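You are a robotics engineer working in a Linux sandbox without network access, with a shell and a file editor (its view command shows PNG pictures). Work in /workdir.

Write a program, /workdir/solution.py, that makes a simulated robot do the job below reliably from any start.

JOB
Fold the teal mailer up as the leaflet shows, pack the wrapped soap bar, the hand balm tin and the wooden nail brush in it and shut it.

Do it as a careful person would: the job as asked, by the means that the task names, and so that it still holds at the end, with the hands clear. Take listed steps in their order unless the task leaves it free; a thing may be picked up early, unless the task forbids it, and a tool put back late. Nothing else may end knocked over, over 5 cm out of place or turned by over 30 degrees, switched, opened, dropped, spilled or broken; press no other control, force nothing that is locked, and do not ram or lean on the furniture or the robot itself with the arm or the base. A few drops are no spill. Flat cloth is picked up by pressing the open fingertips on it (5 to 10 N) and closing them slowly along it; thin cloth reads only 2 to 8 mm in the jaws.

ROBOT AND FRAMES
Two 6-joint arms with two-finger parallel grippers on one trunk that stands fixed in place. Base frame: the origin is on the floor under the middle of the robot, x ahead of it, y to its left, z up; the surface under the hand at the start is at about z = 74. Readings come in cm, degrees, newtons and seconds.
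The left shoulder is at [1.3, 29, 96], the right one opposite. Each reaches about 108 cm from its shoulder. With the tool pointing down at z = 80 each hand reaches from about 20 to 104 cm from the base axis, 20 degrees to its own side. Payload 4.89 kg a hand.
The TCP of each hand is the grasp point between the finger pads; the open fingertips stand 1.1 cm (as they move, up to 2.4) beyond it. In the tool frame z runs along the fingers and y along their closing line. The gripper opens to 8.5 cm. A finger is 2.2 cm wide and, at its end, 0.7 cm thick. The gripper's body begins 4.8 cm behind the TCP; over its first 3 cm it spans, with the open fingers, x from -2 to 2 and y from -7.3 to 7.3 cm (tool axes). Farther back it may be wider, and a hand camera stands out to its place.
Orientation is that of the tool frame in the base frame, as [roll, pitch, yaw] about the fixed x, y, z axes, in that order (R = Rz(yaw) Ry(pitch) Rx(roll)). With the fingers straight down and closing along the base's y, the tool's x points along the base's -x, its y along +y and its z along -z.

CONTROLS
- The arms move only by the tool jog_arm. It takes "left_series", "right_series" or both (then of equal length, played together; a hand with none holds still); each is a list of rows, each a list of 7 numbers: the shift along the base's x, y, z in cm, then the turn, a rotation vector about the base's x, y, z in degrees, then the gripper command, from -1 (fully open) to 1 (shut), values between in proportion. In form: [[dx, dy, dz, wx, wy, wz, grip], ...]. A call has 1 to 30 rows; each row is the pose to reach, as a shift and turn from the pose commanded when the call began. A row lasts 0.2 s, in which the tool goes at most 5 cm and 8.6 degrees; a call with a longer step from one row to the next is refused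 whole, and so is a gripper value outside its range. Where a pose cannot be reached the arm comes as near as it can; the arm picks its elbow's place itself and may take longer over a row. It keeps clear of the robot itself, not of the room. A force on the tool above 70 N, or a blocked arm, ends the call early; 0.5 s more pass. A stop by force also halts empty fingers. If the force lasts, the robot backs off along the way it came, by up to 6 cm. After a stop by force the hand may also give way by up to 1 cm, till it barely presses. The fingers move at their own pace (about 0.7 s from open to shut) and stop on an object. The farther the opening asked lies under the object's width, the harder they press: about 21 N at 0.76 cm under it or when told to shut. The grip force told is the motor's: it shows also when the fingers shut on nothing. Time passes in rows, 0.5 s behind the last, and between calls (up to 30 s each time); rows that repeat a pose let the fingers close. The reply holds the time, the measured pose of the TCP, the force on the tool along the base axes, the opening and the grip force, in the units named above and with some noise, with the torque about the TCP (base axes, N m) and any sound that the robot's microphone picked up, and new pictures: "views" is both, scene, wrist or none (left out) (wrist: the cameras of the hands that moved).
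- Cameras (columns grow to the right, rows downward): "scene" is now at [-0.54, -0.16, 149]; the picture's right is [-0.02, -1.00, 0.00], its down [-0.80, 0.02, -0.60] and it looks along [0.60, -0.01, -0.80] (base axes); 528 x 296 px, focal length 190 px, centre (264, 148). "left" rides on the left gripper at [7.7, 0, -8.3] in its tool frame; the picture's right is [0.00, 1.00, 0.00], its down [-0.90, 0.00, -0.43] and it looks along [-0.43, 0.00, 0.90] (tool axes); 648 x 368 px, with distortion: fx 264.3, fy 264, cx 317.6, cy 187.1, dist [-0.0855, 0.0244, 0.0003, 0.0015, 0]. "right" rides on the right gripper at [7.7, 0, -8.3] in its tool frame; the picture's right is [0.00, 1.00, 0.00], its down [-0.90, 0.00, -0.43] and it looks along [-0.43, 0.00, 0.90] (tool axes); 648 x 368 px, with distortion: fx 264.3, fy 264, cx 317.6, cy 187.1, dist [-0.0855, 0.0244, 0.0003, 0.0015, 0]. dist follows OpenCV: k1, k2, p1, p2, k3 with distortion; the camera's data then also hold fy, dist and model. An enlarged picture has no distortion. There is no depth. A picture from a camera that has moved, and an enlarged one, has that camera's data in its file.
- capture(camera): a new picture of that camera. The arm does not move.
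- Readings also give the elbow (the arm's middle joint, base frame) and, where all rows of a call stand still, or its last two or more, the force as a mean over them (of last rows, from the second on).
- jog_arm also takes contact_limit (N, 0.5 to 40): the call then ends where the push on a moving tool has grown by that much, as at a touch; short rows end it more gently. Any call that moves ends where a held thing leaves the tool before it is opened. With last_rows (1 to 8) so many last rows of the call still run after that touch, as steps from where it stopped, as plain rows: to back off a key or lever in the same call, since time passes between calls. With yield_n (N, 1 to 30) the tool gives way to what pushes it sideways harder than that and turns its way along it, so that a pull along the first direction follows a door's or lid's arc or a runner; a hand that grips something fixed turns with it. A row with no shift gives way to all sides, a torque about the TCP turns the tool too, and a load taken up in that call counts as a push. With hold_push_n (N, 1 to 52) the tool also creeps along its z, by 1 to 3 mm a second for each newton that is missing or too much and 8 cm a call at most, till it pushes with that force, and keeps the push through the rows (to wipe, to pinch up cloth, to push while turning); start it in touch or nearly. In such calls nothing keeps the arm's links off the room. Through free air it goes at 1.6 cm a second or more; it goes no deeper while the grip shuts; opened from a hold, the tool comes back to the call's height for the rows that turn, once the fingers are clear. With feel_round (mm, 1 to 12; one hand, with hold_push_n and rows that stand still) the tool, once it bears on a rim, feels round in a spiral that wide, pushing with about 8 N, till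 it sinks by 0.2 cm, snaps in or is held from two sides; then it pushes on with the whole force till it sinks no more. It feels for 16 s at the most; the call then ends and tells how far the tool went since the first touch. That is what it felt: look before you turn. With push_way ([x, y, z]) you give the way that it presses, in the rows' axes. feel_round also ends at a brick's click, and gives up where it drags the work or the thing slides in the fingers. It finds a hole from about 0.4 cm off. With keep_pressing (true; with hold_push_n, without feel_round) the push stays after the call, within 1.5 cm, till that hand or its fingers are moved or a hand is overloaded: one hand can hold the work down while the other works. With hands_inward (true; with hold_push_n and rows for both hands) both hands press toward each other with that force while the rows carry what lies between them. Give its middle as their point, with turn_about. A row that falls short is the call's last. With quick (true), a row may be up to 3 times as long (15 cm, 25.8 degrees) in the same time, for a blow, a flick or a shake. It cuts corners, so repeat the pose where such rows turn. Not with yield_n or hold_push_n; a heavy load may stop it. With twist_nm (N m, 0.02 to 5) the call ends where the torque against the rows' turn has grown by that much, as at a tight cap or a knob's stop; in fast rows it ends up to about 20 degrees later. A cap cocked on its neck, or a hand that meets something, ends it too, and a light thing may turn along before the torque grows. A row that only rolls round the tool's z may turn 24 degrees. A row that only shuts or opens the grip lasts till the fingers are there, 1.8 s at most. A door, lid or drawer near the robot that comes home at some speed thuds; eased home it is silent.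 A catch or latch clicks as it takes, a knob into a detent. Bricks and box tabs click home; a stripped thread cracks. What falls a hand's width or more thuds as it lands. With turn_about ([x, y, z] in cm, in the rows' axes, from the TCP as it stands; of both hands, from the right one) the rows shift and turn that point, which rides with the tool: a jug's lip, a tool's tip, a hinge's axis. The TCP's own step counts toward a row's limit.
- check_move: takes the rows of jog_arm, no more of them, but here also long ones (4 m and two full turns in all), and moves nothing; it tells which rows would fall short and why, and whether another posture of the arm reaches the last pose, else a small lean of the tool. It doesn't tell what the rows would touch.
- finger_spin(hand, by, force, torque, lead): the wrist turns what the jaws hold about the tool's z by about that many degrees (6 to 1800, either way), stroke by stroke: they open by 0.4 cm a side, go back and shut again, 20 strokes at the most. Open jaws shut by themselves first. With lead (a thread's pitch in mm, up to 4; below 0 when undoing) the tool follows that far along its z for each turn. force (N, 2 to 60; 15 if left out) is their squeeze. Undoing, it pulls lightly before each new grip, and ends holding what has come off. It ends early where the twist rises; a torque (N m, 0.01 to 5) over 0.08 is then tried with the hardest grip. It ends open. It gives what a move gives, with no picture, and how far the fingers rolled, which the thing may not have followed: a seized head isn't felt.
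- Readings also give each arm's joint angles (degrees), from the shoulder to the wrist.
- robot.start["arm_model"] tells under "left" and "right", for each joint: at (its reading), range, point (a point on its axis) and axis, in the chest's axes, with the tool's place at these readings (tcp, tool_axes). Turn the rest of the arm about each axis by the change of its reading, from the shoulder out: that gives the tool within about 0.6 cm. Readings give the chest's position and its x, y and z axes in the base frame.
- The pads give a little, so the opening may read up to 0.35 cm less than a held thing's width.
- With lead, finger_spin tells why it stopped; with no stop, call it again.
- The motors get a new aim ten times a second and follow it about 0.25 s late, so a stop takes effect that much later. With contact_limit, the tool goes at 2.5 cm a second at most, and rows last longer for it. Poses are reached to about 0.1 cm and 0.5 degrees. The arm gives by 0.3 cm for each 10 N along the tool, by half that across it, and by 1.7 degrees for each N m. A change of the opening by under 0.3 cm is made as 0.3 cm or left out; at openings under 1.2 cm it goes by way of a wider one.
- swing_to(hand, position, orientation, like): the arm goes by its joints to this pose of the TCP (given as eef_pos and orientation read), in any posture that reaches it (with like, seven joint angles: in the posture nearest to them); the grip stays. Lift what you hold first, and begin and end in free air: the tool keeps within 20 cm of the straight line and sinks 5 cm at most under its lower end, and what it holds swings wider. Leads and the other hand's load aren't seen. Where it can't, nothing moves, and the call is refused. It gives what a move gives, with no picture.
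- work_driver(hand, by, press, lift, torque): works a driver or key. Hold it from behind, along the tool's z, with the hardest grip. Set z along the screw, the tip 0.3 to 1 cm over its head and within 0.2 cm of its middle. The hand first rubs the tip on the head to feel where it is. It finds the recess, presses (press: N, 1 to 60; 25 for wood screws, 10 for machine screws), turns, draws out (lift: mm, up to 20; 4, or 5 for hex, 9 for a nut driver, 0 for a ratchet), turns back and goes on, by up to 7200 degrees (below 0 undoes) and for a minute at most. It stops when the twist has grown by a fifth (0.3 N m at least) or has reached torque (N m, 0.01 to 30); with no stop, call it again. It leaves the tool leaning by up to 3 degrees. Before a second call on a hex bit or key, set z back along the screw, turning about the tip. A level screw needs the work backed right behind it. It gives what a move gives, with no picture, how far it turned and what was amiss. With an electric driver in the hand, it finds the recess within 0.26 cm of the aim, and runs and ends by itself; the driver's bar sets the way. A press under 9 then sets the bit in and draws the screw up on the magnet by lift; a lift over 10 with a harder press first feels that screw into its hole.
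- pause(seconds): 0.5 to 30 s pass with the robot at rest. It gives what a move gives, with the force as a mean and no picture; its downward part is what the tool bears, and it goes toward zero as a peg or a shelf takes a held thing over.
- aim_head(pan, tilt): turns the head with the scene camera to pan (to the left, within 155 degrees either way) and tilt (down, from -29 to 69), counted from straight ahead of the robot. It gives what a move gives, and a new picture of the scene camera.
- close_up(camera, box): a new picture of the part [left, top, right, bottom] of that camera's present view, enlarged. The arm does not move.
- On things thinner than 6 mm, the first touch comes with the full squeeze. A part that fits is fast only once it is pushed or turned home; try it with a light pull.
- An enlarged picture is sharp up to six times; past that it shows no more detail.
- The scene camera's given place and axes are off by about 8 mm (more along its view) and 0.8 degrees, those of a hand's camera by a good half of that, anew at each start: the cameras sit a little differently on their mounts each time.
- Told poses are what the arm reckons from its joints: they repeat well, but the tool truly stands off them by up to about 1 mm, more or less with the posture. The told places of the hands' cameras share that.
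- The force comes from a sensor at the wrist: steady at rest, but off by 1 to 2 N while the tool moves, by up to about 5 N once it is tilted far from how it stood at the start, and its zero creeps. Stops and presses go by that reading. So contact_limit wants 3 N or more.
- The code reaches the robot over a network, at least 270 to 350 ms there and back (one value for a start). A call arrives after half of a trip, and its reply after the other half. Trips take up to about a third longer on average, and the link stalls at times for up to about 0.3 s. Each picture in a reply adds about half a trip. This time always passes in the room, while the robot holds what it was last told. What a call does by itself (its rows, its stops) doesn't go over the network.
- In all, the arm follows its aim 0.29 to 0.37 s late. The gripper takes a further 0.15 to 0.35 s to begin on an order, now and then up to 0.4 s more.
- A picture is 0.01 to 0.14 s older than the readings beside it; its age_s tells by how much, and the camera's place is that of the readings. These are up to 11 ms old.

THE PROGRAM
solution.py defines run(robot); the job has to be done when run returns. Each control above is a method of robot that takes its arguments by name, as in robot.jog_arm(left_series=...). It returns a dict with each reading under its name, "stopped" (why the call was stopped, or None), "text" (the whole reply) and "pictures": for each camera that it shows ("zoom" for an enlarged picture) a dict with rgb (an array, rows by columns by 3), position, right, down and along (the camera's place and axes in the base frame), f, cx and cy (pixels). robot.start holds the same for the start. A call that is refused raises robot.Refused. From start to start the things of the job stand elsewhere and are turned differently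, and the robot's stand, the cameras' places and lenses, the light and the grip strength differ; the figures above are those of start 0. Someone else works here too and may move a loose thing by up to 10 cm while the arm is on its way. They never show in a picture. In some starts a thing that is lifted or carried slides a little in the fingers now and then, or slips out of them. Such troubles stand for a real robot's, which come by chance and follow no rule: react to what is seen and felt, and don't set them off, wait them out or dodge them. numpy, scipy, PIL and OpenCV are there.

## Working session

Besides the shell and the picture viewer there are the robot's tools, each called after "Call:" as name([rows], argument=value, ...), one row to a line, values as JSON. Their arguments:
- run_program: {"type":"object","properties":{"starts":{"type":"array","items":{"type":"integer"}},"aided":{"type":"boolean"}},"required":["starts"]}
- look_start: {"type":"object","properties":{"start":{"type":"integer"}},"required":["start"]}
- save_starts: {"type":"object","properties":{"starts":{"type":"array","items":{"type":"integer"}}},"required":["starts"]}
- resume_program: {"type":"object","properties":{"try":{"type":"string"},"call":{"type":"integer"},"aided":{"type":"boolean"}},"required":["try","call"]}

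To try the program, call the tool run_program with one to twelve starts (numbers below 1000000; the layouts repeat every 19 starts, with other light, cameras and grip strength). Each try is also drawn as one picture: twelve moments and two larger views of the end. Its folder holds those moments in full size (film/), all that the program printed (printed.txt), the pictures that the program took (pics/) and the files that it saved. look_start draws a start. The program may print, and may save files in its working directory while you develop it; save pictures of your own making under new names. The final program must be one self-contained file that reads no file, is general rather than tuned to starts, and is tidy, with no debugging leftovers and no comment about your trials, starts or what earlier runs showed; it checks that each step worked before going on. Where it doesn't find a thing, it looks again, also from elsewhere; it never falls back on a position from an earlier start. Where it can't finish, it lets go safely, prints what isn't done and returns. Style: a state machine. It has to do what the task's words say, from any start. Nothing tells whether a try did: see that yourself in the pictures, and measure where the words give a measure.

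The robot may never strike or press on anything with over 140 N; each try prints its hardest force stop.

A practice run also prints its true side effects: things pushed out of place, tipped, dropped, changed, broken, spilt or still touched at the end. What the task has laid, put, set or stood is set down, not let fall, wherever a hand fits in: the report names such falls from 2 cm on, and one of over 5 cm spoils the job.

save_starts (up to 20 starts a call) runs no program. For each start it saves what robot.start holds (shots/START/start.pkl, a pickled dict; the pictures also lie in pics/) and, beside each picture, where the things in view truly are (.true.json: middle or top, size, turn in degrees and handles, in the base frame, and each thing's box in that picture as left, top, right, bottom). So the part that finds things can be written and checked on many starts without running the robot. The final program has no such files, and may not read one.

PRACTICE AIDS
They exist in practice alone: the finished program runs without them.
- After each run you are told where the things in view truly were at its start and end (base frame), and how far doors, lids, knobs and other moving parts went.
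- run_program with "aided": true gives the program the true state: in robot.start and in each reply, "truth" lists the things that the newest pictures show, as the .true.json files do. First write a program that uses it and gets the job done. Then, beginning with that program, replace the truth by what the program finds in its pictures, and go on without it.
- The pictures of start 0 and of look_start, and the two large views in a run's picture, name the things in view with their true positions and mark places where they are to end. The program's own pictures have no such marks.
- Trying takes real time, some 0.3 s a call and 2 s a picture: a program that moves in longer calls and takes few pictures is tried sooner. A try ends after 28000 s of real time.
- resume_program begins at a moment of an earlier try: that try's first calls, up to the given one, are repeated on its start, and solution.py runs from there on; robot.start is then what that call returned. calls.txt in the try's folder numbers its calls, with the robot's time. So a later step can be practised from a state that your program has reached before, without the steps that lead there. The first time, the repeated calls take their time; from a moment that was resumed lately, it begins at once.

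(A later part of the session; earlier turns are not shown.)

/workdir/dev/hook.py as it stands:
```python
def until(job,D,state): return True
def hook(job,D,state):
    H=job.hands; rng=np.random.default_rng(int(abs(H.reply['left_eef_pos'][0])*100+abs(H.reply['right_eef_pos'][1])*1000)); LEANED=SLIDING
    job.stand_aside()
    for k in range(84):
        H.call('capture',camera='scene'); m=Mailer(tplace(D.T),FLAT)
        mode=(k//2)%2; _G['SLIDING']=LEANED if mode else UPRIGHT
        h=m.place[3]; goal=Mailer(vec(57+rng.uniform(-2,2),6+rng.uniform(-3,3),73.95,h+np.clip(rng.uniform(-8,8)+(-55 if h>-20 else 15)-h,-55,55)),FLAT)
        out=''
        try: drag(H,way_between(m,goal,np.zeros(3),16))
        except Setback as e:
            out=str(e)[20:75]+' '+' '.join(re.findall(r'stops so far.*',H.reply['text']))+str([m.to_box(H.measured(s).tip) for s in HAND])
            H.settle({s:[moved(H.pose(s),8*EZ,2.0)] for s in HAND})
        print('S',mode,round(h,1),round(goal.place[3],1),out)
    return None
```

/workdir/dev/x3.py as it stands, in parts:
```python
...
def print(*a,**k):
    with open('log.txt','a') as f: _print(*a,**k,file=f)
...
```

Call:
run_program(starts=[5,24,43,62,0,6,10,13], aided=true)

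```text
start 5: the program ran to its end; ended at 1092 s after 390 calls; force stops 1, the hardest at 70 N; side effects: none; picture: runs/078_start5/film.png
truly, at the start (base frame, cm): teal mailer middle [66.6, -5.9, 74.1], turned 159.0 degrees; wrapped soap bar middle [52.0, 28.8, 75.0], turned -2.0 degrees; teal mailer inside top [66.5, -6.2, 74.3], turned 159.0 degrees; hand balm tin middle [52.1, -40.1, 74.9], turned -14.0 degrees; wooden nail brush middle [42.4, -31.2, 75.0], turned -100.0 degrees; teal mailer tuck flap middle [56.2, -32.9, 74.1], turned to -0.0 degrees (shut 90.0, open 0.0); teal mailer right front ear middle [57.6, 8.1, 74.1], turned to -0.0 degrees (shut 90.0, open 0.0); leaflet middle [88.9, -45.8, 87.3], turned -100.0 degrees; teal mailer left lid wing middle [70.9, -28.7, 74.1], turned to 0.0 degrees (shut 90.0, open 0.0); teal mailer right wall top middle [50.1, 0.5, 74.1], turned to 0.0 degrees (shut 90.0, open 0.0); teal mailer right inner wall middle [46.8, 1.8, 74.1], turned to 0.0 degrees (shut 90.0, open 0.0); teal mailer right outer wall middle [53.5, -0.8, 74.1], turned to 0.0 degrees (shut 90.0, open 0.0); teal mailer lid middle [59.6, -24.2, 74.1], turned to 0.0 degrees (shut 90.0, open 0.0); teal mailer front wall middle [70.2, 3.4, 74.1], turned to 0.0 degrees (shut 90.0, open 0.0); teal mailer right back ear middle [50.5, -10.1, 74.1], turned to 0.0 degrees (shut 90.0, open 0.0); teal mailer right lid wing middle [48.2, -20.0, 74.1], turned to 0.0 degrees (shut 90.0, open 0.0)
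truly, at the end (base frame, cm): teal mailer middle [56.6, 7.2, 74.2], turned -97.0 degrees; wrapped soap bar middle [43.4, 30.1, 75.0], turned -9.0 degrees; teal mailer inside top [57.0, 7.1, 74.3], turned -97.0 degrees; hand balm tin middle [52.1, -40.1, 74.9], turned -14.0 degrees; wooden nail brush middle [42.4, -31.2, 75.0], turned -100.0 degrees; teal mailer left outer wall middle [58.3, 21.2, 74.2], turned to 0.0 degrees (shut 90.0, open 0.0); teal mailer right back ear middle [64.7, -7.4, 74.2], turned to 0.0 degrees (shut 90.0, open 0.0); teal mailer left wall top middle [58.8, 24.7, 74.2], turned to 0.1 degrees (shut 90.0, open 0.0); teal mailer left front ear middle [48.6, 21.8, 74.2], turned to 0.0 degrees (shut 90.0, open 0.0); teal mailer back wall middle [66.5, 6.0, 74.2], turned to -0.0 degrees (shut 90.0, open 0.0); teal mailer left inner wall middle [59.2, 28.2, 74.2], turned to 0.0 degrees (shut 90.0, open 0.0); teal mailer right lid wing middle [74.8, -7.2, 74.2], turned to 0.1 degrees (shut 90.0, open 0.0); teal mailer right outer wall middle [54.9, -6.8, 74.2], turned to 0.0 degrees (shut 90.0, open 0.0); teal mailer left back ear middle [68.0, 19.4, 74.2], turned to 0.1 degrees (shut 90.0, open 0.0); teal mailer lid middle [76.1, 4.8, 74.1], turned to 0.0 degrees (shut 90.0, open 0.0); teal mailer front wall middle [46.8, 8.4, 74.2], turned to 0.1 degrees (shut 90.0, open 0.0)
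truly, parts that move: teal mailer tuck flap turns from 90 (shut) to 0 (open) degrees: -0 at the start, -0 to -0 on the way, 0 at the end; teal mailer right front ear turns from 90 (shut) to 0 (open) degrees: -0 at the start, -0 to 0.1 on the way, 0 at the end; teal mailer left lid wing turns from 90 (shut) to 0 (open) degrees: 0 at the start, 0 to 0.1 on the way, 0.1 at the end; teal mailer right wall top turns from 90 (shut) to 0 (open) degrees: 0 at the start, 0 to 0.1 on the way, 0.1 at the end; teal mailer right inner wall turns from 90 (shut) to 0 (open) degrees: 0 at the start, 0 to 0 on the way, -0 at the end; teal mailer right outer wall turns from 90 (shut) to 0 (open) degrees: 0 at the start, 0 to 0 on the way, 0 at the end; teal mailer lid turns from 90 (shut) to 0 (open) degrees: 0 at the start, 0 to 0 on the way, 0 at the end; teal mailer front wall turns from 90 (shut) to 0 (open) degrees: 0 at the start, 0 to 0.1 on the way, 0.1 at the end

start 24: the program ran to its end; ended at 1132 s after 398 calls; force stops 0; side effects: none; picture: runs/078_start24/film.png
truly, at the start (base frame, cm): teal mailer middle [66.6, -5.8, 74.1], turned 159.0 degrees; wrapped soap bar middle [52.0, 28.8, 75.0], turned -2.0 degrees; teal mailer inside top [66.5, -6.2, 74.3], turned 159.0 degrees; hand balm tin middle [52.1, -40.1, 74.9], turned -14.0 degrees; wooden nail brush middle [42.4, -31.2, 75.0], turned -100.0 degrees; teal mailer right front ear middle [57.6, 8.1, 74.1], turned to -0.0 degrees (shut 90.0, open 0.0); teal mailer front wall middle [70.2, 3.4, 74.1], turned to 0.0 degrees (shut 90.0, open 0.0); teal mailer tuck flap middle [56.2, -32.9, 74.1], turned to -0.0 degrees (shut 90.0, open 0.0); teal mailer right outer wall middle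 [53.5, -0.8, 74.1], turned to 0.0 degrees (shut 90.0, open 0.0); teal mailer right lid wing middle [48.2, -19.9, 74.1], turned to 0.0 degrees (shut 90.0, open 0.0); teal mailer lid middle [59.6, -24.2, 74.1], turned to 0.0 degrees (shut 90.0, open 0.0); teal mailer left front ear middle [82.7, -1.5, 74.1], turned to -0.0 degrees (shut 90.0, open 0.0); teal mailer right wall top middle [50.1, 0.5, 74.1], turned to 0.0 degrees (shut 90.0, open 0.0); teal mailer right inner wall middle [46.8, 1.8, 74.1], turned to 0.0 degrees (shut 90.0, open 0.0); teal mailer left lid wing middle [70.9, -28.6, 74.1], turned to 0.0 degrees (shut 90.0, open 0.0); teal mailer back wall middle [63.1, -15.1, 74.1], turned to -0.0 degrees (shut 90.0, open 0.0)
truly, at the end (base frame, cm): teal mailer middle [57.1, 3.7, 74.2], turned -126.0 degrees; wrapped soap bar middle [41.9, 30.8, 75.0], turned -29.0 degrees; teal mailer inside top [57.4, 3.5, 74.3], turned -126.0 degrees; hand balm tin middle [52.1, -40.1, 74.9], turned -14.0 degrees; wooden nail brush middle [42.4, -31.2, 75.0], turned -100.0 degrees; teal mailer left outer wall middle [65.5, 15.1, 74.2], turned to 0.0 degrees (shut 90.0, open 0.0); teal mailer right back ear middle [57.0, -12.9, 74.2], turned to 0.0 degrees (shut 90.0, open 0.0); teal mailer right outer wall middle [48.8, -7.6, 74.2], turned to -0.0 degrees (shut 90.0, open 0.0); teal mailer left wall top middle [67.6, 18.0, 74.2], turned to 0.1 degrees (shut 90.0, open 0.0); teal mailer right wall top middle [46.6, -10.5, 74.2], turned to 0.1 degrees (shut 90.0, open 0.0); teal mailer left back ear middle [73.0, 8.8, 74.2], turned to 0.1 degrees (shut 90.0, open 0.0); teal mailer left inner wall middle [69.7, 20.8, 74.2], turned to 0.1 degrees (shut 90.0, open 0.0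); teal mailer right inner wall middle [44.5, -13.4, 74.2], turned to -0.0 degrees (shut 90.0, open 0.0); teal mailer left front ear middle [57.3, 20.4, 74.2], turned to 0.0 degrees (shut 90.0, open 0.0); teal mailer back wall middle [65.1, -2.2, 74.2], turned to -0.0 degrees (shut 90.0, open 0.0); teal mailer right lid wing middle [65.8, -17.8, 74.2], turned to 0.1 degrees (shut 90.0, open 0.0)
truly, parts that move: teal mailer right front ear turns from 90 (shut) to 0 (open) degrees: -0 at the start, -0 to -0 on the way, 0 at the end; teal mailer front wall turns from 90 (shut) to 0 (open) degrees: 0 at the start, 0 to 0.1 on the way, 0 at the end; teal mailer tuck flap turns from 90 (shut) to 0 (open) degrees: -0 at the start, -0 to -0 on the way, -0 at the end; teal mailer right outer wall turns from 90 (shut) to 0 (open) degrees: 0 at the start, 0 to 0 on the way, -0 at the end; teal mailer right lid wing turns from 90 (shut) to 0 (open) degrees: 0 at the start, 0 to 0.1 on the way, 0.1 at the end; teal mailer lid turns from 90 (shut) to 0 (open) degrees: 0 at the start, 0 to 0 on the way, 0 at the end; teal mailer left front ear turns from 90 (shut) to 0 (open) degrees: -0 at the start, -0 to 0.1 on the way, 0 at the end; teal mailer right wall top turns from 90 (shut) to 0 (open) degrees: 0 at the start, 0 to 0.1 on the way, 0.1 at the end

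start 43: the program ran to its end; ended at 1084 s after 396 calls; force stops 0; side effects: none; picture: runs/078_start43/film.png
truly, at the start (base frame, cm): teal mailer middle [66.6, -5.8, 74.1], turned 159.0 degrees; wrapped soap bar middle [52.0, 28.8, 75.0], turned -2.0 degrees; teal mailer inside top [66.5, -6.2, 74.3], turned 159.0 degrees; hand balm tin middle [52.1, -40.1, 74.9], turned -14.0 degrees; wooden nail brush middle [42.4, -31.2, 75.0], turned -100.0 degrees; teal mailer right front ear middle [57.6, 8.1, 74.1], turned to -0.0 degrees (shut 90.0, open 0.0); teal mailer front wall middle [70.2, 3.4, 74.1], turned to 0.0 degrees (shut 90.0, open 0.0); teal mailer right outer wall middle [53.5, -0.8, 74.1], turned to 0.0 degrees (shut 90.0, open 0.0); teal mailer right wall top middle [50.1, 0.5, 74.1], turned to 0.0 degrees (shut 90.0, open 0.0); teal mailer right inner wall middle [46.8, 1.8, 74.1], turned to 0.0 degrees (shut 90.0, open 0.0); teal mailer tuck flap middle [56.2, -32.9, 74.1], turned to -0.0 degrees (shut 90.0, open 0.0); teal mailer right back ear middle [50.5, -10.1, 74.1], turned to 0.0 degrees (shut 90.0, open 0.0); leaflet middle [88.9, -45.8, 87.3], turned -100.0 degrees; teal mailer left front ear middle [82.7, -1.5, 74.1], turned to -0.0 degrees (shut 90.0, open 0.0); teal mailer left lid wing middle [70.9, -28.6, 74.1], turned to 0.0 degrees (shut 90.0, open 0.0); teal mailer back wall middle [63.1, -15.1, 74.1], turned to -0.0 degrees (shut 90.0, open 0.0)
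truly, at the end (base frame, cm): teal mailer middle [54.4, 7.4, 74.1], turned -129.0 degrees; wrapped soap bar middle [42.3, 30.4, 75.0], turned -54.0 degrees; teal mailer inside top [54.7, 7.2, 74.3], turned -129.0 degrees; hand balm tin middle [52.1, -40.1, 74.9], turned -14.0 degrees; wooden nail brush middle [42.4, -31.2, 75.0], turned -100.0 degrees; teal mailer left outer wall middle [63.3, 18.3, 74.1], turned to -0.0 degrees (shut 90.0, open 0.0); teal mailer right back ear middle [53.3, -9.2, 74.2], turned to 0.0 degrees (shut 90.0, open 0.0); teal mailer left wall top middle [65.6, 21.1, 74.2], turned to 0.1 degrees (shut 90.0, open 0.0); teal mailer right outer wall middle [45.4, -3.4, 74.2], turned to 0.0 degrees (shut 90.0, open 0.0); teal mailer left inner wall middle [67.8, 23.8, 74.2], turned to 0.1 degrees (shut 90.0, open 0.0); teal mailer left back ear middle [70.5, 11.6, 74.2], turned to 0.1 degrees (shut 90.0, open 0.0); teal mailer right wall top middle [43.1, -6.2, 74.2], turned to 0.1 degrees (shut 90.0, open 0.0); teal mailer left front ear middle [55.4, 24.1, 74.2], turned to 0.4 degrees (shut 90.0, open 0.0); teal mailer back wall middle [62.0, 1.1, 74.1], turned to 0.0 degrees (shut 90.0, open 0.0); teal mailer right lid wing middle [61.9, -14.5, 74.2], turned to 0.1 degrees (shut 90.0, open 0.0); teal mailer right inner wall middle [40.9, -8.9, 74.2], turned to -0.0 degrees (shut 90.0, open 0.0)
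truly, parts that move: teal mailer right front ear turns from 90 (shut) to 0 (open) degrees: -0 at the start, -0 to 0.1 on the way, 0 at the end; teal mailer front wall turns from 90 (shut) to 0 (open) degrees: 0 at the start, 0 to 0.1 on the way, 0.1 at the end; teal mailer right outer wall turns from 90 (shut) to 0 (open) degrees: 0 at the start, 0 to 0 on the way, 0 at the end; teal mailer right wall top turns from 90 (shut) to 0 (open) degrees: 0 at the start, 0 to 0.1 on the way, 0.1 at the end; teal mailer right inner wall turns from 90 (shut) to 0 (open) degrees: 0 at the start, 0 to 0 on the way, -0 at the end; teal mailer tuck flap turns from 90 (shut) to 0 (open) degrees: -0 at the start, -0 to -0 on the way, -0 at the end; teal mailer right back ear turns from 90 (shut) to 0 (open) degrees: 0 at the start, 0 to 0.2 on the way, 0 at the end; teal mailer left front ear turns from 90 (shut) to 0 (open) degrees: -0 at the start, -0 to 0.5 on the way, 0.4 at the end

start 62: the program ran to its end; ended at 1114 s after 396 calls; force stops 0; side effects: none; picture: runs/078_start62/film.png
truly, at the start (base frame, cm): teal mailer middle [66.6, -5.8, 74.1], turned 159.0 degrees; wrapped soap bar middle [52.0, 28.8, 75.0], turned -2.0 degrees; teal mailer inside top [66.5, -6.2, 74.3], turned 159.0 degrees; hand balm tin middle [52.1, -40.1, 74.9], turned -14.0 degrees; wooden nail brush middle [42.4, -31.2, 75.0], turned -100.0 degrees; teal mailer right front ear middle [57.6, 8.1, 74.1], turned to -0.0 degrees (shut 90.0, open 0.0); teal mailer right wall top middle [50.1, 0.5, 74.1], turned to 0.0 degrees (shut 90.0, open 0.0); teal mailer right outer wall middle [53.5, -0.8, 74.1], turned to 0.0 degrees (shut 90.0, open 0.0); teal mailer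 right inner wall middle [46.8, 1.8, 74.1], turned to 0.0 degrees (shut 90.0, open 0.0); teal mailer tuck flap middle [56.2, -32.9, 74.1], turned to -0.0 degrees (shut 90.0, open 0.0); teal mailer front wall middle [70.2, 3.4, 74.1], turned to 0.0 degrees (shut 90.0, open 0.0); teal mailer lid middle [59.6, -24.2, 74.1], turned to 0.0 degrees (shut 90.0, open 0.0); teal mailer left lid wing middle [70.9, -28.6, 74.1], turned to 0.0 degrees (shut 90.0, open 0.0); teal mailer right back ear middle [50.5, -10.1, 74.1], turned to 0.0 degrees (shut 90.0, open 0.0); teal mailer right lid wing middle [48.2, -19.9, 74.1], turned to 0.0 degrees (shut 90.0, open 0.0); leaflet middle [88.9, -45.8, 87.3], turned -100.0 degrees
truly, at the end (base frame, cm): teal mailer middle [56.8, 3.6, 74.2], turned -123.0 degrees; wrapped soap bar middle [42.3, 30.8, 75.0], turned -23.0 degrees; teal mailer inside top [57.1, 3.4, 74.3], turned -123.0 degrees; hand balm tin middle [52.1, -40.1, 74.9], turned -14.0 degrees; wooden nail brush middle [42.4, -31.2, 75.0], turned -100.0 degrees; teal mailer left outer wall middle [64.5, 15.4, 74.2], turned to 0.0 degrees (shut 90.0, open 0.0); teal mailer right back ear middle [57.6, -13.1, 74.2], turned to 0.0 degrees (shut 90.0, open 0.0); teal mailer right outer wall middle [49.1, -8.2, 74.2], turned to 0.0 degrees (shut 90.0, open 0.0); teal mailer left wall top middle [66.4, 18.4, 74.2], turned to 0.1 degrees (shut 90.0, open 0.0); teal mailer right wall top middle [47.1, -11.2, 74.2], turned to 0.1 degrees (shut 90.0, open 0.0); teal mailer left back ear middle [72.3, 9.6, 74.2], turned to 0.1 degrees (shut 90.0, open 0.0); teal mailer left inner wall middle [68.3, 21.4, 74.2], turned to 0.1 degrees (shut 90.0, open 0.0); teal mailer right inner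 wall middle [45.2, -14.2, 74.2], turned to -0.0 degrees (shut 90.0, open 0.0); teal mailer left front ear middle [55.9, 20.2, 74.2], turned to 0.2 degrees (shut 90.0, open 0.0); teal mailer back wall middle [65.1, -1.8, 74.2], turned to -0.0 degrees (shut 90.0, open 0.0); teal mailer right front ear middle [41.2, -2.4, 74.2], turned to 0.0 degrees (shut 90.0, open 0.0)
truly, parts that move: teal mailer right front ear turns from 90 (shut) to 0 (open) degrees: -0 at the start, -0 to -0 on the way, 0 at the end; teal mailer right wall top turns from 90 (shut) to 0 (open) degrees: 0 at the start, 0 to 0.1 on the way, 0.1 at the end; teal mailer right outer wall turns from 90 (shut) to 0 (open) degrees: 0 at the start, 0 to 0 on the way, 0 at the end; teal mailer right inner wall turns from 90 (shut) to 0 (open) degrees: 0 at the start, 0 to 0 on the way, -0 at the end; teal mailer tuck flap turns from 90 (shut) to 0 (open) degrees: -0 at the start, -0 to -0 on the way, 0 at the end; teal mailer front wall turns from 90 (shut) to 0 (open) degrees: 0 at the start, 0 to 0.1 on the way, 0 at the end; teal mailer lid turns from 90 (shut) to 0 (open) degrees: 0 at the start, 0 to 0 on the way, 0 at the end; teal mailer left lid wing turns from 90 (shut) to 0 (open) degrees: 0 at the start, 0 to 0.1 on the way, 0.1 at the end

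start 0: the program ran to its end; ended at 1111 s after 396 calls; force stops 1, the hardest at 70 N; side effects: none; picture: runs/078_start0/film.png
truly, at the start (base frame, cm): teal mailer middle [56.9, -6.1, 74.1], turned -69.0 degrees; wrapped soap bar middle [51.0, 24.8, 75.0], turned 14.0 degrees; teal mailer inside top [57.3, -6.0, 74.3], turned -69.0 degrees; hand balm tin middle [54.0, -41.2, 74.9], turned 106.0 degrees; wooden nail brush middle [66.0, -42.3, 75.0], turned -74.0 degrees; teal mailer left back ear middle [61.1, 10.0, 74.1], turned to 0.0 degrees (shut 90.0, open 0.0); teal mailer left lid wing middle [70.9, 12.4, 74.1], turned to 0.0 degrees (shut 90.0, open 0.0); teal mailer back wall middle [66.2, -2.5, 74.1], turned to -0.0 degrees (shut 90.0, open 0.0); teal mailer lid middle [75.2, 1.0, 74.1], turned to -0.0 degrees (shut 90.0, open 0.0); teal mailer left outer wall middle [51.8, 7.0, 74.1], turned to 0.0 degrees (shut 90.0, open 0.0); teal mailer left wall top middle [50.5, 10.3, 74.1], turned to 0.0 degrees (shut 90.0, open 0.0); teal mailer left inner wall middle [49.2, 13.6, 74.1], turned to 0.0 degrees (shut 90.0, open 0.0); teal mailer right inner wall middle [64.7, -25.9, 74.1], turned to 0.0 degrees (shut 90.0, open 0.0); teal mailer tuck flap middle [84.0, 4.4, 74.1], turned to -0.0 degrees (shut 90.0, open 0.0); teal mailer right wall top middle [63.4, -22.6, 74.1], turned to 0.0 degrees (shut 90.0, open 0.0); teal mailer right front ear middle [52.7, -22.3, 74.1], turned to -0.0 degrees (shut 90.0, open 0.0)
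truly, at the end (base frame, cm): teal mailer middle [55.4, 4.8, 74.1], turned -134.0 degrees; wrapped soap bar middle [41.6, 29.6, 75.0], turned -6.0 degrees; teal mailer inside top [55.7, 4.5, 74.3], turned -134.0 degrees; hand balm tin middle [54.0, -41.2, 74.9], turned 106.0 degrees; wooden nail brush middle [66.0, -42.3, 75.0], turned -74.0 degrees; teal mailer left outer wall middle [65.2, 14.9, 74.2], turned to 0.0 degrees (shut 90.0, open 0.0); teal mailer right back ear middle [53.0, -11.7, 74.2], turned to -0.0 degrees (shut 90.0, open 0.0); teal mailer left wall top middle [67.7, 17.4, 74.2], turned to 0.1 degrees (shut 90.0, open 0.0); teal mailer right outer wall middle [45.5, -5.3, 74.2], turned to 0.0 degrees (shut 90.0, open 0.0); teal mailer left front ear middle [57.8, 21.3, 74.2], turned to 0.0 degrees (shut 90.0, open 0.0); teal mailer left inner wall middle [70.2, 20.0, 74.2], turned to 0.1 degrees (shut 90.0, open 0.0); teal mailer right wall top middle [43.0, -7.9, 74.2], turned to 0.1 degrees (shut 90.0, open 0.0); teal mailer left back ear middle [71.8, 7.6, 74.2], turned to 0.1 degrees (shut 90.0, open 0.0); teal mailer back wall middle [62.5, -2.1, 74.2], turned to 0.0 degrees (shut 90.0, open 0.0); teal mailer right lid wing middle [61.1, -17.7, 74.2], turned to 0.1 degrees (shut 90.0, open 0.0); teal mailer right inner wall middle [40.6, -10.4, 74.2], turned to -0.0 degrees (shut 90.0, open 0.0)
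truly, parts that move: teal mailer left back ear turns from 90 (shut) to 0 (open) degrees: 0 at the start, 0 to 0.1 on the way, 0.1 at the end; teal mailer left lid wing turns from 90 (shut) to 0 (open) degrees: 0 at the start, 0 to 0 on the way, 0 at the end; teal mailer back wall turns from 90 (shut) to 0 (open) degrees: -0 at the start, -0 to -0 on the way, 0 at the end; teal mailer lid turns from 90 (shut) to 0 (open) degrees: -0 at the start, -0 to -0 on the way, 0 at the end; teal mailer left outer wall turns from 90 (shut) to 0 (open) degrees: 0 at the start, 0 to 0 on the way, 0 at the end; teal mailer left wall top turns from 90 (shut) to 0 (open) degrees: 0 at the start, 0 to 0.4 on the way, 0.1 at the end; teal mailer left inner wall turns from 90 (shut) to 0 (open) degrees: 0 at the start, 0 to 0.4 on the way, 0.1 at the end; teal mailer right inner wall turns from 90 (shut) to 0 (open) degrees: 0 at the start, 0 to 0 on the way, -0 at the end

start 6: the program ran to its end; ended at 1101 s after 397 calls; force stops 0; side effects: none; picture: runs/078_start6/film.png
truly, at the start (base frame, cm): teal mailer middle [66.9, 13.7, 74.1], turned -77.0 degrees; wrapped soap bar middle [47.6, 39.0, 75.0], turned -57.0 degrees; teal mailer inside top [67.3, 13.8, 74.3], turned -77.0 degrees; hand balm tin middle [70.2, -31.5, 74.9], turned 14.0 degrees; wooden nail brush middle [55.1, -15.2, 75.0], turned 150.0 degrees; teal mailer left wall top middle [62.9, 31.0, 74.1], turned to 0.0 degrees (shut 90.0, open 0.0); teal mailer left front ear middle [54.4, 24.7, 74.1], turned to -0.0 degrees (shut 90.0, open 0.0); teal mailer left inner wall middle [62.1, 34.4, 74.1], turned to 0.0 degrees (shut 90.0, open 0.0); teal mailer left outer wall middle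 [63.8, 27.5, 74.1], turned to 0.0 degrees (shut 90.0, open 0.0); teal mailer left back ear middle [73.4, 29.1, 74.1], turned to 0.0 degrees (shut 90.0, open 0.0); teal mailer front wall middle [57.3, 11.5, 74.1], turned to 0.0 degrees (shut 90.0, open 0.0); teal mailer right inner wall middle [71.7, -6.9, 74.1], turned to 0.0 degrees (shut 90.0, open 0.0); teal mailer back wall middle [76.6, 16.0, 74.1], turned to -0.0 degrees (shut 90.0, open 0.0); teal mailer right wall top middle [70.9, -3.5, 74.1], turned to 0.0 degrees (shut 90.0, open 0.0); teal mailer right front ear middle [60.5, -1.6, 74.1], turned to -0.0 degrees (shut 90.0, open 0.0); teal mailer left lid wing middle [83.5, 30.0, 74.1], turned to 0.0 degrees (shut 90.0, open 0.0)
truly, at the end (base frame, cm): teal mailer middle [56.5, 5.0, 74.2], turned -96.0 degrees; wrapped soap bar middle [47.6, 39.0, 75.0], turned -57.0 degrees; teal mailer inside top [56.9, 5.0, 74.3], turned -96.0 degrees; hand balm tin middle [70.2, -31.5, 74.9], turned 14.0 degrees; wooden nail brush middle [49.6, -22.8, 75.0], turned 173.0 degrees; teal mailer left outer wall middle [58.1, 19.0, 74.2], turned to 0.0 degrees (shut 90.0, open 0.0); teal mailer right back ear middle [64.7, -9.5, 74.2], turned to 0.0 degrees (shut 90.0, open 0.0); teal mailer left front ear middle [48.3, 19.5, 74.2], turned to 0.0 degrees (shut 90.0, open 0.0); teal mailer left wall top middle [58.5, 22.6, 74.2], turned to 0.1 degrees (shut 90.0, open 0.0); teal mailer back wall middle [66.4, 3.9, 74.2], turned to -0.0 degrees (shut 90.0, open 0.0); teal mailer right outer wall middle [54.9, -9.0, 74.2], turned to 0.0 degrees (shut 90.0, open 0.0); teal mailer left inner wall middle [58.9, 26.1, 74.2], turned to 0.0 degrees (shut 90.0, open 0.0); teal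 mailer right lid wing middle [74.8, -9.2, 74.2], turned to 0.2 degrees (shut 90.0, open 0.0); teal mailer front wall middle [46.7, 6.1, 74.2], turned to 0.0 degrees (shut 90.0, open 0.0); teal mailer left back ear middle [67.7, 17.3, 74.2], turned to 0.0 degrees (shut 90.0, open 0.0); teal mailer right wall top middle [54.5, -12.6, 74.2], turned to 0.2 degrees (shut 90.0, open 0.0)
truly, parts that move: teal mailer left wall top turns from 90 (shut) to 0 (open) degrees: 0 at the start, 0 to 0.1 on the way, 0.1 at the end; teal mailer left front ear turns from 90 (shut) to 0 (open) degrees: -0 at the start, -0 to -0 on the way, 0 at the end; teal mailer left inner wall turns from 90 (shut) to 0 (open) degrees: 0 at the start, 0 to 0 on the way, 0 at the end; teal mailer left outer wall turns from 90 (shut) to 0 (open) degrees: 0 at the start, 0 to 0 on the way, 0 at the end; teal mailer left back ear turns from 90 (shut) to 0 (open) degrees: 0 at the start, 0 to 0.1 on the way, 0 at the end; teal mailer front wall turns from 90 (shut) to 0 (open) degrees: 0 at the start, 0 to 0.1 on the way, 0 at the end; teal mailer right inner wall turns from 90 (shut) to 0 (open) degrees: 0 at the start, 0 to 0.3 on the way, 0.2 at the end; teal mailer back wall turns from 90 (shut) to 0 (open) degrees: -0 at the start, -0 to -0 on the way, -0 at the end

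start 10: the program ran to its end; ended at 1065 s after 385 calls; force stops 1, the hardest at 70 N; side effects: none; picture: runs/078_start10/film.png
truly, at the start (base frame, cm): teal mailer middle [47.4, -5.9, 74.1], turned -78.0 degrees; wrapped soap bar middle [49.8, 30.2, 75.0], turned -29.0 degrees; teal mailer inside top [47.7, -5.9, 74.3], turned -78.0 degrees; hand balm tin middle [41.9, -35.5, 74.9], turned 140.0 degrees; wooden nail brush middle [66.3, -32.0, 75.0], turned 89.0 degrees; teal mailer right inner wall middle [51.6, -26.7, 74.1], turned to 0.0 degrees (shut 90.0, open 0.0); teal mailer right wall top middle [50.9, -23.3, 74.1], turned to 0.0 degrees (shut 90.0, open 0.0); teal mailer left lid wing middle [64.3, 9.9, 74.1], turned to 0.0 degrees (shut 90.0, open 0.0); teal mailer right outer wall middle [50.2, -19.8, 74.1], turned to 0.0 degrees (shut 90.0, open 0.0); teal mailer right front ear middle [40.5, -21.1, 74.1], turned to -0.0 degrees (shut 90.0, open 0.0); teal mailer left back ear middle [54.2, 9.2, 74.1], turned to 0.0 degrees (shut 90.0, open 0.0); teal mailer right back ear middle [59.7, -17.2, 74.1], turned to 0.0 degrees (shut 90.0, open 0.0); teal mailer lid middle [66.6, -2.0, 74.1], turned to -0.0 degrees (shut 90.0, open 0.0); teal mailer tuck flap middle [75.8, -0.1, 74.1], turned to -0.0 degrees (shut 90.0, open 0.0); teal mailer left inner wall middle [43.1, 14.8, 74.1], turned to 0.0 degrees (shut 90.0, open 0.0); teal mailer left wall top middle [43.8, 11.4, 74.1], turned to 0.0 degrees (shut 90.0, open 0.0)
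truly, at the end (base frame, cm): teal mailer middle [55.1, 4.9, 74.2], turned -130.0 degrees; wrapped soap bar middle [43.8, 31.4, 75.0], turned -13.0 degrees; teal mailer inside top [55.4, 4.7, 74.3], turned -130.0 degrees; hand balm tin middle [41.9, -35.5, 74.9], turned 140.0 degrees; wooden nail brush middle [66.3, -32.0, 75.0], turned 89.0 degrees; teal mailer left outer wall middle [64.1, 15.8, 74.1], turned to -0.0 degrees (shut 90.0, open 0.0); teal mailer right back ear middle [54.0, -11.7, 74.1], turned to -0.0 degrees (shut 90.0, open 0.0); teal mailer left wall top middle [66.4, 18.6, 74.2], turned to 0.0 degrees (shut 90.0, open 0.0); teal mailer right outer wall middle [46.1, -5.9, 74.2], turned to 0.0 degrees (shut 90.0, open 0.0); teal mailer left inner wall middle [68.6, 21.3, 74.2], turned to 0.1 degrees (shut 90.0, open 0.0); teal mailer right wall top middle [43.8, -8.7, 74.2], turned to 0.1 degrees (shut 90.0, open 0.0); teal mailer left back ear middle [71.2, 9.1, 74.2], turned to 0.1 degrees (shut 90.0, open 0.0); teal mailer left front ear middle [56.2, 21.6, 74.2], turned to 0.1 degrees (shut 90.0, open 0.0); teal mailer back wall middle [62.7, -1.4, 74.1], turned to -0.0 degrees (shut 90.0, open 0.0); teal mailer right lid wing middle [62.6, -17.0, 74.2], turned to 0.1 degrees (shut 90.0, open 0.0); teal mailer right inner wall middle [41.6, -11.4, 74.2], turned to -0.0 degrees (shut 90.0, open 0.0)
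truly, parts that move: teal mailer right inner wall turns from 90 (shut) to 0 (open) degrees: 0 at the start, 0 to 0 on the way, -0 at the end; teal mailer right wall top turns from 90 (shut) to 0 (open) degrees: 0 at the start, 0 to 0.1 on the way, 0.1 at the end; teal mailer left lid wing turns from 90 (shut) to 0 (open) degrees: 0 at the start, 0 to 0 on the way, 0 at the end; teal mailer right outer wall turns from 90 (shut) to 0 (open) degrees: 0 at the start, 0 to 0 on the way, 0 at the end; teal mailer right front ear turns from 90 (shut) to 0 (open) degrees: -0 at the start, -0 to 0.1 on the way, 0 at the end; teal mailer left back ear turns from 90 (shut) to 0 (open) degrees: 0 at the start, 0 to 0.1 on the way, 0.1 at the end; teal mailer right back ear turns from 90 (shut) to 0 (open) degrees: 0 at the start, 0 to 0 on the way, -0 at the end; teal mailer lid turns from 90 (shut) to 0 (open) degrees: -0 at the start, -0 to -0 on the way, 0 at the end

start 13: the program ran to its end; ended at 1109 s after 394 calls; force stops 0; side effects: none; picture: runs/078_start13/film.png
truly, at the start (base frame, cm): teal mailer middle [56.0, -1.5, 74.1], turned -71.0 degrees; wrapped soap bar middle [63.8, 40.4, 75.0], turned -165.0 degrees; teal mailer inside top [56.4, -1.4, 74.3], turned -71.0 degrees; hand balm tin middle [49.2, -31.7, 74.9], turned -118.0 degrees; wooden nail brush middle [77.4, -23.3, 75.0], turned -49.0 degrees; teal mailer left back ear middle [61.0, 14.4, 74.1], turned to 0.0 degrees (shut 90.0, open 0.0); teal mailer left lid wing middle [70.9, 16.3, 74.1], turned to 0.0 degrees (shut 90.0, open 0.0); teal mailer left inner wall middle [49.2, 18.6, 74.1], turned to 0.0 degrees (shut 90.0, open 0.0); teal mailer left wall top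 middle [50.4, 15.3, 74.1], turned to 0.0 degrees (shut 90.0, open 0.0); teal mailer left outer wall middle [51.5, 11.9, 74.1], turned to 0.0 degrees (shut 90.0, open 0.0); teal mailer right inner wall middle [62.8, -21.6, 74.1], turned to 0.0 degrees (shut 90.0, open 0.0); leaflet middle [97.0, -29.0, 87.3], turned -83.0 degrees; teal mailer right wall top middle [61.7, -18.2, 74.1], turned to 0.0 degrees (shut 90.0, open 0.0); teal mailer lid middle [74.6, 4.8, 74.1], turned to -0.0 degrees (shut 90.0, open 0.0); teal mailer back wall middle [65.4, 1.7, 74.1], turned to -0.0 degrees (shut 90.0, open 0.0); teal mailer right outer wall middle [60.5, -14.8, 74.1], turned to 0.0 degrees (shut 90.0, open 0.0)
truly, at the end (base frame, cm): teal mailer middle [54.9, 4.8, 74.2], turned -134.0 degrees; wrapped soap bar middle [63.8, 40.4, 75.0], turned -165.0 degrees; teal mailer inside top [55.2, 4.5, 74.3], turned -134.0 degrees; hand balm tin middle [49.2, -31.7, 74.9], turned -118.0 degrees; wooden nail brush middle [76.1, -25.5, 75.0], turned -13.0 degrees; teal mailer left outer wall middle [64.8, 14.9, 74.2], turned to 0.0 degrees (shut 90.0, open 0.0); teal mailer right back ear middle [52.6, -11.7, 74.2], turned to 0.0 degrees (shut 90.0, open 0.0); teal mailer left wall top middle [67.2, 17.5, 74.2], turned to 0.1 degrees (shut 90.0, open 0.0); teal mailer right outer wall middle [45.1, -5.3, 74.2], turned to 0.0 degrees (shut 90.0, open 0.0); teal mailer left inner wall middle [69.7, 20.1, 74.2], turned to -0.0 degrees (shut 90.0, open 0.0); teal mailer left front ear middle [57.3, 21.3, 74.2], turned to 0.0 degrees (shut 90.0, open 0.0); teal mailer right wall top middle [42.6, -7.9, 74.2], turned to 0.1 degrees (shut 90.0, open 0.0); teal mailer left back ear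 middle [71.4, 7.7, 74.2], turned to 0.1 degrees (shut 90.0, open 0.0); teal mailer back wall middle [62.1, -2.1, 74.2], turned to -0.0 degrees (shut 90.0, open 0.0); teal mailer right lid wing middle [60.7, -17.7, 74.2], turned to 0.0 degrees (shut 90.0, open 0.0); teal mailer right inner wall middle [40.2, -10.4, 74.2], turned to -0.0 degrees (shut 90.0, open 0.0)
truly, parts that move: teal mailer left back ear turns from 90 (shut) to 0 (open) degrees: 0 at the start, 0 to 0.1 on the way, 0.1 at the end; teal mailer left lid wing turns from 90 (shut) to 0 (open) degrees: 0 at the start, 0 to 0 on the way, 0 at the end; teal mailer left inner wall turns from 90 (shut) to 0 (open) degrees: 0 at the start, 0 to 0 on the way, -0 at the end; teal mailer left wall top turns from 90 (shut) to 0 (open) degrees: 0 at the start, 0 to 0.1 on the way, 0.1 at the end; teal mailer left outer wall turns from 90 (shut) to 0 (open) degrees: 0 at the start, 0 to 0 on the way, 0 at the end; teal mailer right inner wall turns from 90 (shut) to 0 (open) degrees: 0 at the start, 0 to 0 on the way, -0 at the end; teal mailer right wall top turns from 90 (shut) to 0 (open) degrees: 0 at the start, 0 to 0.1 on the way, 0.1 at the end; teal mailer lid turns from 90 (shut) to 0 (open) degrees: -0 at the start, -0 to -0 on the way, 0 at the end
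```

```bash
cd /workdir; grep "^S .*stop" runs/078*/log.txt | cut -c6-230; python3 - <<'E'
import glob,numpy as np
eff={0:[],1:[]}
for f in glob.glob('/workdir/runs/078*/log.txt'):
    S=[l.split()[1:4] for l in open(f) if l.startswith('S ')]
    S=np.array(S,float)
    for a,b in zip(S,S[1:]): eff[int(a[0])].append((b[1]-a[1])/(a[2]-a[1]))
for m in eff: print(m,len(eff[m]),np.percentile(eff[m],[5,25,50,75,95]).round(2))
E
```

```text
078_start0/log.txt:S 0 -36.0 17.7 stopped in row 3 (right hand): the force on the tool pa stops so far: 1, the hardest at 70 N[array([ 0.58, 11.38,  0.34]), array([  3.43, -11.44,   0.3 ])]
078_start10/log.txt:S 0 -43.0 12.0 stopped in row 3 (right hand): the force on the tool pa stops so far: 1, the hardest at 70 N[array([-0.7 , 11.12,  0.29]), array([  4.73, -11.13,   0.3 ])]
078_start5/log.txt:S 0 -42.0 13.0 stopped in row 3 (right hand): the force on the tool pa stops so far: 1, the hardest at 70 N[array([-0.54, 11.22,  0.33]), array([  4.55, -11.26,   0.31])]
0 336 [0.64 0.67 0.69 0.71 0.73]
1 328 [0.69 0.75 0.77 0.8  0.84]
```

```bash
cd /workdir && cat dev/mk.sh && awk 'length > 130 {print FILENAME": "FNR": "length}' src/*.py; diff -r dev/src_070 src
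```

```text
#!/bin/bash
# usage: dev/mk.sh                 -> clean solution.py
#        dev/mk.sh dev [RUN CALL]  -> with logging, dev/hook.py, and the state of a run at a call
cd /workdir
if [ -z "$1" ]; then cat src/*.py > solution.py
else cat src/*.py dev/shim.py dev/x3.py dev/hook.py > solution.py
  if [ -n "$2" ]; then python3 - "$2" "$3" <<'PY'
import sys,glob,base64,os
f=sorted(glob.glob(f'/workdir/runs/{sys.argv[1]}*/state_{int(sys.argv[2]):04d}_*.pkl'),key=os.path.getmtime)[-1]; print(f)
s=open('/workdir/solution.py').read().replace('#RESUME#','RESUME=%r'%base64.b64encode(open(f,'rb').read()))
open('/workdir/solution.py','w').write(s)
PY
  fi
fi
python3 -c "import ast;ast.parse(open('solution.py').read())" && wc -l solution.py
diff -r dev/src_070/45_arrange.py src/45_arrange.py
5a6
> SLIDING = lean(-EX, 10) @ UPRIGHT
94c95
<     parts = np.linspace(0, 1, int(longest / 1.2) + 2)[1:]
---
>     parts = np.linspace(0, 1, int(longest / 0.9) + 2)[1:]
96c97
<     paths = {side: [Pose(a + part * (b - a), UPRIGHT, 0.0) for a, b in zip(points, points[1:]) for part in parts]
---
>     paths = {side: [touching(a + part * (b - a), -EZ, SLIDING, 0.0) for a, b in zip(points, points[1:]) for part in parts]
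98c99
<     first = {side: Pose(points[0], UPRIGHT, 0.0) for side, points in tips.items()}
---
>     first = {side: touching(points[0], -EZ, SLIDING, 0.0) for side, points in tips.items()}
diff -r dev/src_070/50_fold.py src/50_fold.py
300c300
<         for rise in (0, 0.3, 0.6, 0.9):
---
>         for rise in np.linspace(0, 1.5, 6):
diff -r dev/src_070/70_job.py src/70_job.py
53c53
<         self.attempt("laying the blank ready", 16)
---
>         self.attempt("laying the blank ready", 24)
```

```bash
cd /workdir && dev/mk.sh && cp -r src dev/src_079 && cp solution.py dev/solution_079.py && grep -n "RESUME\|pickle\|open(" solution.py | head; cat src/45_arrange.py
```

```text
1809 solution.py


# ---------------------------------------------------------------- making room

HUB = vec(2, 0, CARD)
SLIDING = lean(-EX, 10) @ UPRIGHT


def shortfall(table, mailer):
    """By how much the blank misses a place where both hands can fold it: well on the table, clear of all that is fixed."""
    x, y = mailer.place[:2]
    misses = (max(table.front + 17, 51.5) - x, x - max(table.front + 17, 62), -2.5 - y, y - min(16, table.left - 54),
              2.5 - table.room(mailer.to_base(BLANK)).min())
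    return sum(max(0, miss) for miss in misses)


def way_between(start, goal, detour, count):
    """Places on a way on which the blank turns about its middle and that bulges out by a detour."""
    share = np.linspace(0, 1, count)[:, None]
    first, last = start.to_base(MIDDLE), goal.to_base(MIDDLE)
    middles = first + share * (last - first) + np.sin(np.pi * share) * detour
    headings = start.place[3] + share[:, 0] * wrap(goal.place[3] - start.place[3])
    return [Mailer(np.r_[middle - MIDDLE[0] * bearing(heading), heading], FLAT) for middle, heading in zip(middles, headings)]


def sweep_of(way):
    return np.array([mailer.to_base(BLANK[::2]) for mailer in way])


def hinders(item, spot, sweep, near=4.0):
    """Whether a thing lies in the blank's way, or too near its last place for the fingers."""
    gaps = gap(item, spot, sweep)
    return gaps[-1].min() < near or gaps[1:].min(initial=9) < min(1.5, gaps[0].min() - 0.2)


def plan_way(table, mailer, spots):
    """The way to a work place that clears everything fixed and needs the fewest things put aside."""
    near = max(table.front + 17, 51.5)
    goals = [Mailer(vec(x, y, mailer.place[2], 0), FLAT) for x in (near, near + 1, near + 4) for y in np.arange(-2, 17, 1.5)]
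    least = min(shortfall(table, goal) for goal in goals)
    if least > 5:
        raise Setback("there is no room to fold the mailer")
    if abs(wrap(mailer.place[3])) < 5.5 and shortfall(table, mailer) < least + 1.3:
        return [mailer]
    count = 8 + int(abs(wrap(mailer.place[3])) / 6)
    best = np.inf, None
    for goal in (goal for goal in goals if shortfall(table, goal) < least + 0.3):
        for detour in (vec(x, y, 0) for x in (0, -4, 4, -8) for y in (0, 4, -4, 8, 14)):
            cost = 0.5 * np.linalg.norm(detour) + 0.3 * abs(goal.place[1] - 2.5) + 0.3 * (goal.place[0] - near)
            if cost >= best[0]:
                continue
            way = way_between(mailer, goal, detour, count)
            sweep = sweep_of(way)
            room = table.room(sweep).min(1)
            cost += 20 * max(0, min(2.0, room[0]) - room.min()) + 8 * sum(hinders(*thing, sweep) for thing in spots.items())
            cost += 20 * max(0, table.front + 9 - min(step.to_base(HUB)[0] for step in way))
            if cost < best[0]:
                best = cost, (goal, detour)
    return way_between(mailer, *best[1], 2 * count)


def free_spot(table, item, spots, sweep):
    """The nearest spot for a thing that is out of the blank's way and well on the table."""
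    places = table.grid[::3, ::3].reshape(-1, 3)
    x, y, _ = places.T
    places = places[(x > max(table.front + 7, 38)) & (x < 84) & (y > -52) & (y < table.left - 12) & (table.room(places) > 9)]
    for point in sorted(places, key=lambda point: np.linalg.norm(point - spots[item].point)):
        spot = Spot(point, spots[item].heading)
        apart = all(gap(other, where, point) > 9 for other, where in spots.items() if other is not item)
        if apart and gap(item, spot, sweep[-1]).min() > 7 and gap(item, spot, sweep).min() > 3.5:
            if cv2.pointPolygonTest(cv2.convexHull(sweep[-1, :, :2].astype(np.float32)), tuple(point[:2]), False) < 0:
                return spot
    raise Setback(f"there is no room to put the {item.name} aside")


def feel_table(hands, mailer):
    """The height of the table, felt through the blank's base."""
    hands.use_frame(mailer.place[:3], 0)
    hands.settle({LEFT: [Pose(14 * EZ, UPRIGHT, 0.0), Pose(3 * EZ, UPRIGHT, 0.0, 2.0)]})
    unloaded = hands.force(LEFT)[2]
    if not hands.feel(LEFT, -7 * EZ):
        raise Setback("the table was not felt")
    height = hands.in_room(LEFT).tip[2] - CARD + (hands.force(LEFT)[2] - unloaded) / 28
    hands.lift(LEFT, 6)
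    return height


def drag(hands, way):
    """Presses on the blank with both hands and slides it along a way, as far as one stroke turns it."""
    turned = np.abs([wrap(mailer.place[3] - way[0].place[3]) for mailer in way])
    way = way[:np.sum(turned <= turned[-1] / np.ceil(turned[-1] / 66 + 1e-6) + 1e-6)]
    across = bearing(90 - way[len(way) // 2].place[3])
    tips = {side: np.array([mailer.to_base(HUB + side * 11.5 * across) for mailer in way]) for side in HAND}
    longest = max(np.linalg.norm(np.diff(points, axis=0), axis=1).max() for points in tips.values())
    parts = np.linspace(0, 1, int(longest / 0.9) + 2)[1:]
    hands.use_frame(np.zeros(3), 0)
    paths = {side: [touching(a + part * (b - a), -EZ, SLIDING, 0.0) for a, b in zip(points, points[1:]) for part in parts]
             for side, points in tips.items()}
    first = {side: touching(points[0], -EZ, SLIDING, 0.0) for side, points in tips.items()}
    hands.settle({side: [moved(pose, 12 * EZ), moved(pose, 3 * EZ, 3.0), moved(pose, 0.4 * EZ, 1.0)]
                  for side, pose in first.items()})
    hands.move({side: [moved(hands.pose(side), wait=5), *(moved(pose, 0.4 * EZ) for pose in paths[side])] for side in HAND},
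               hold_push_n=14, keep_pressing=True)
    for side in HAND:
        hands.resync(side)
    hands.settle({side: [moved(hands.pose(side), 2 * EZ, 1.0), moved(hands.pose(side), 10 * EZ)] for side in HAND})
```

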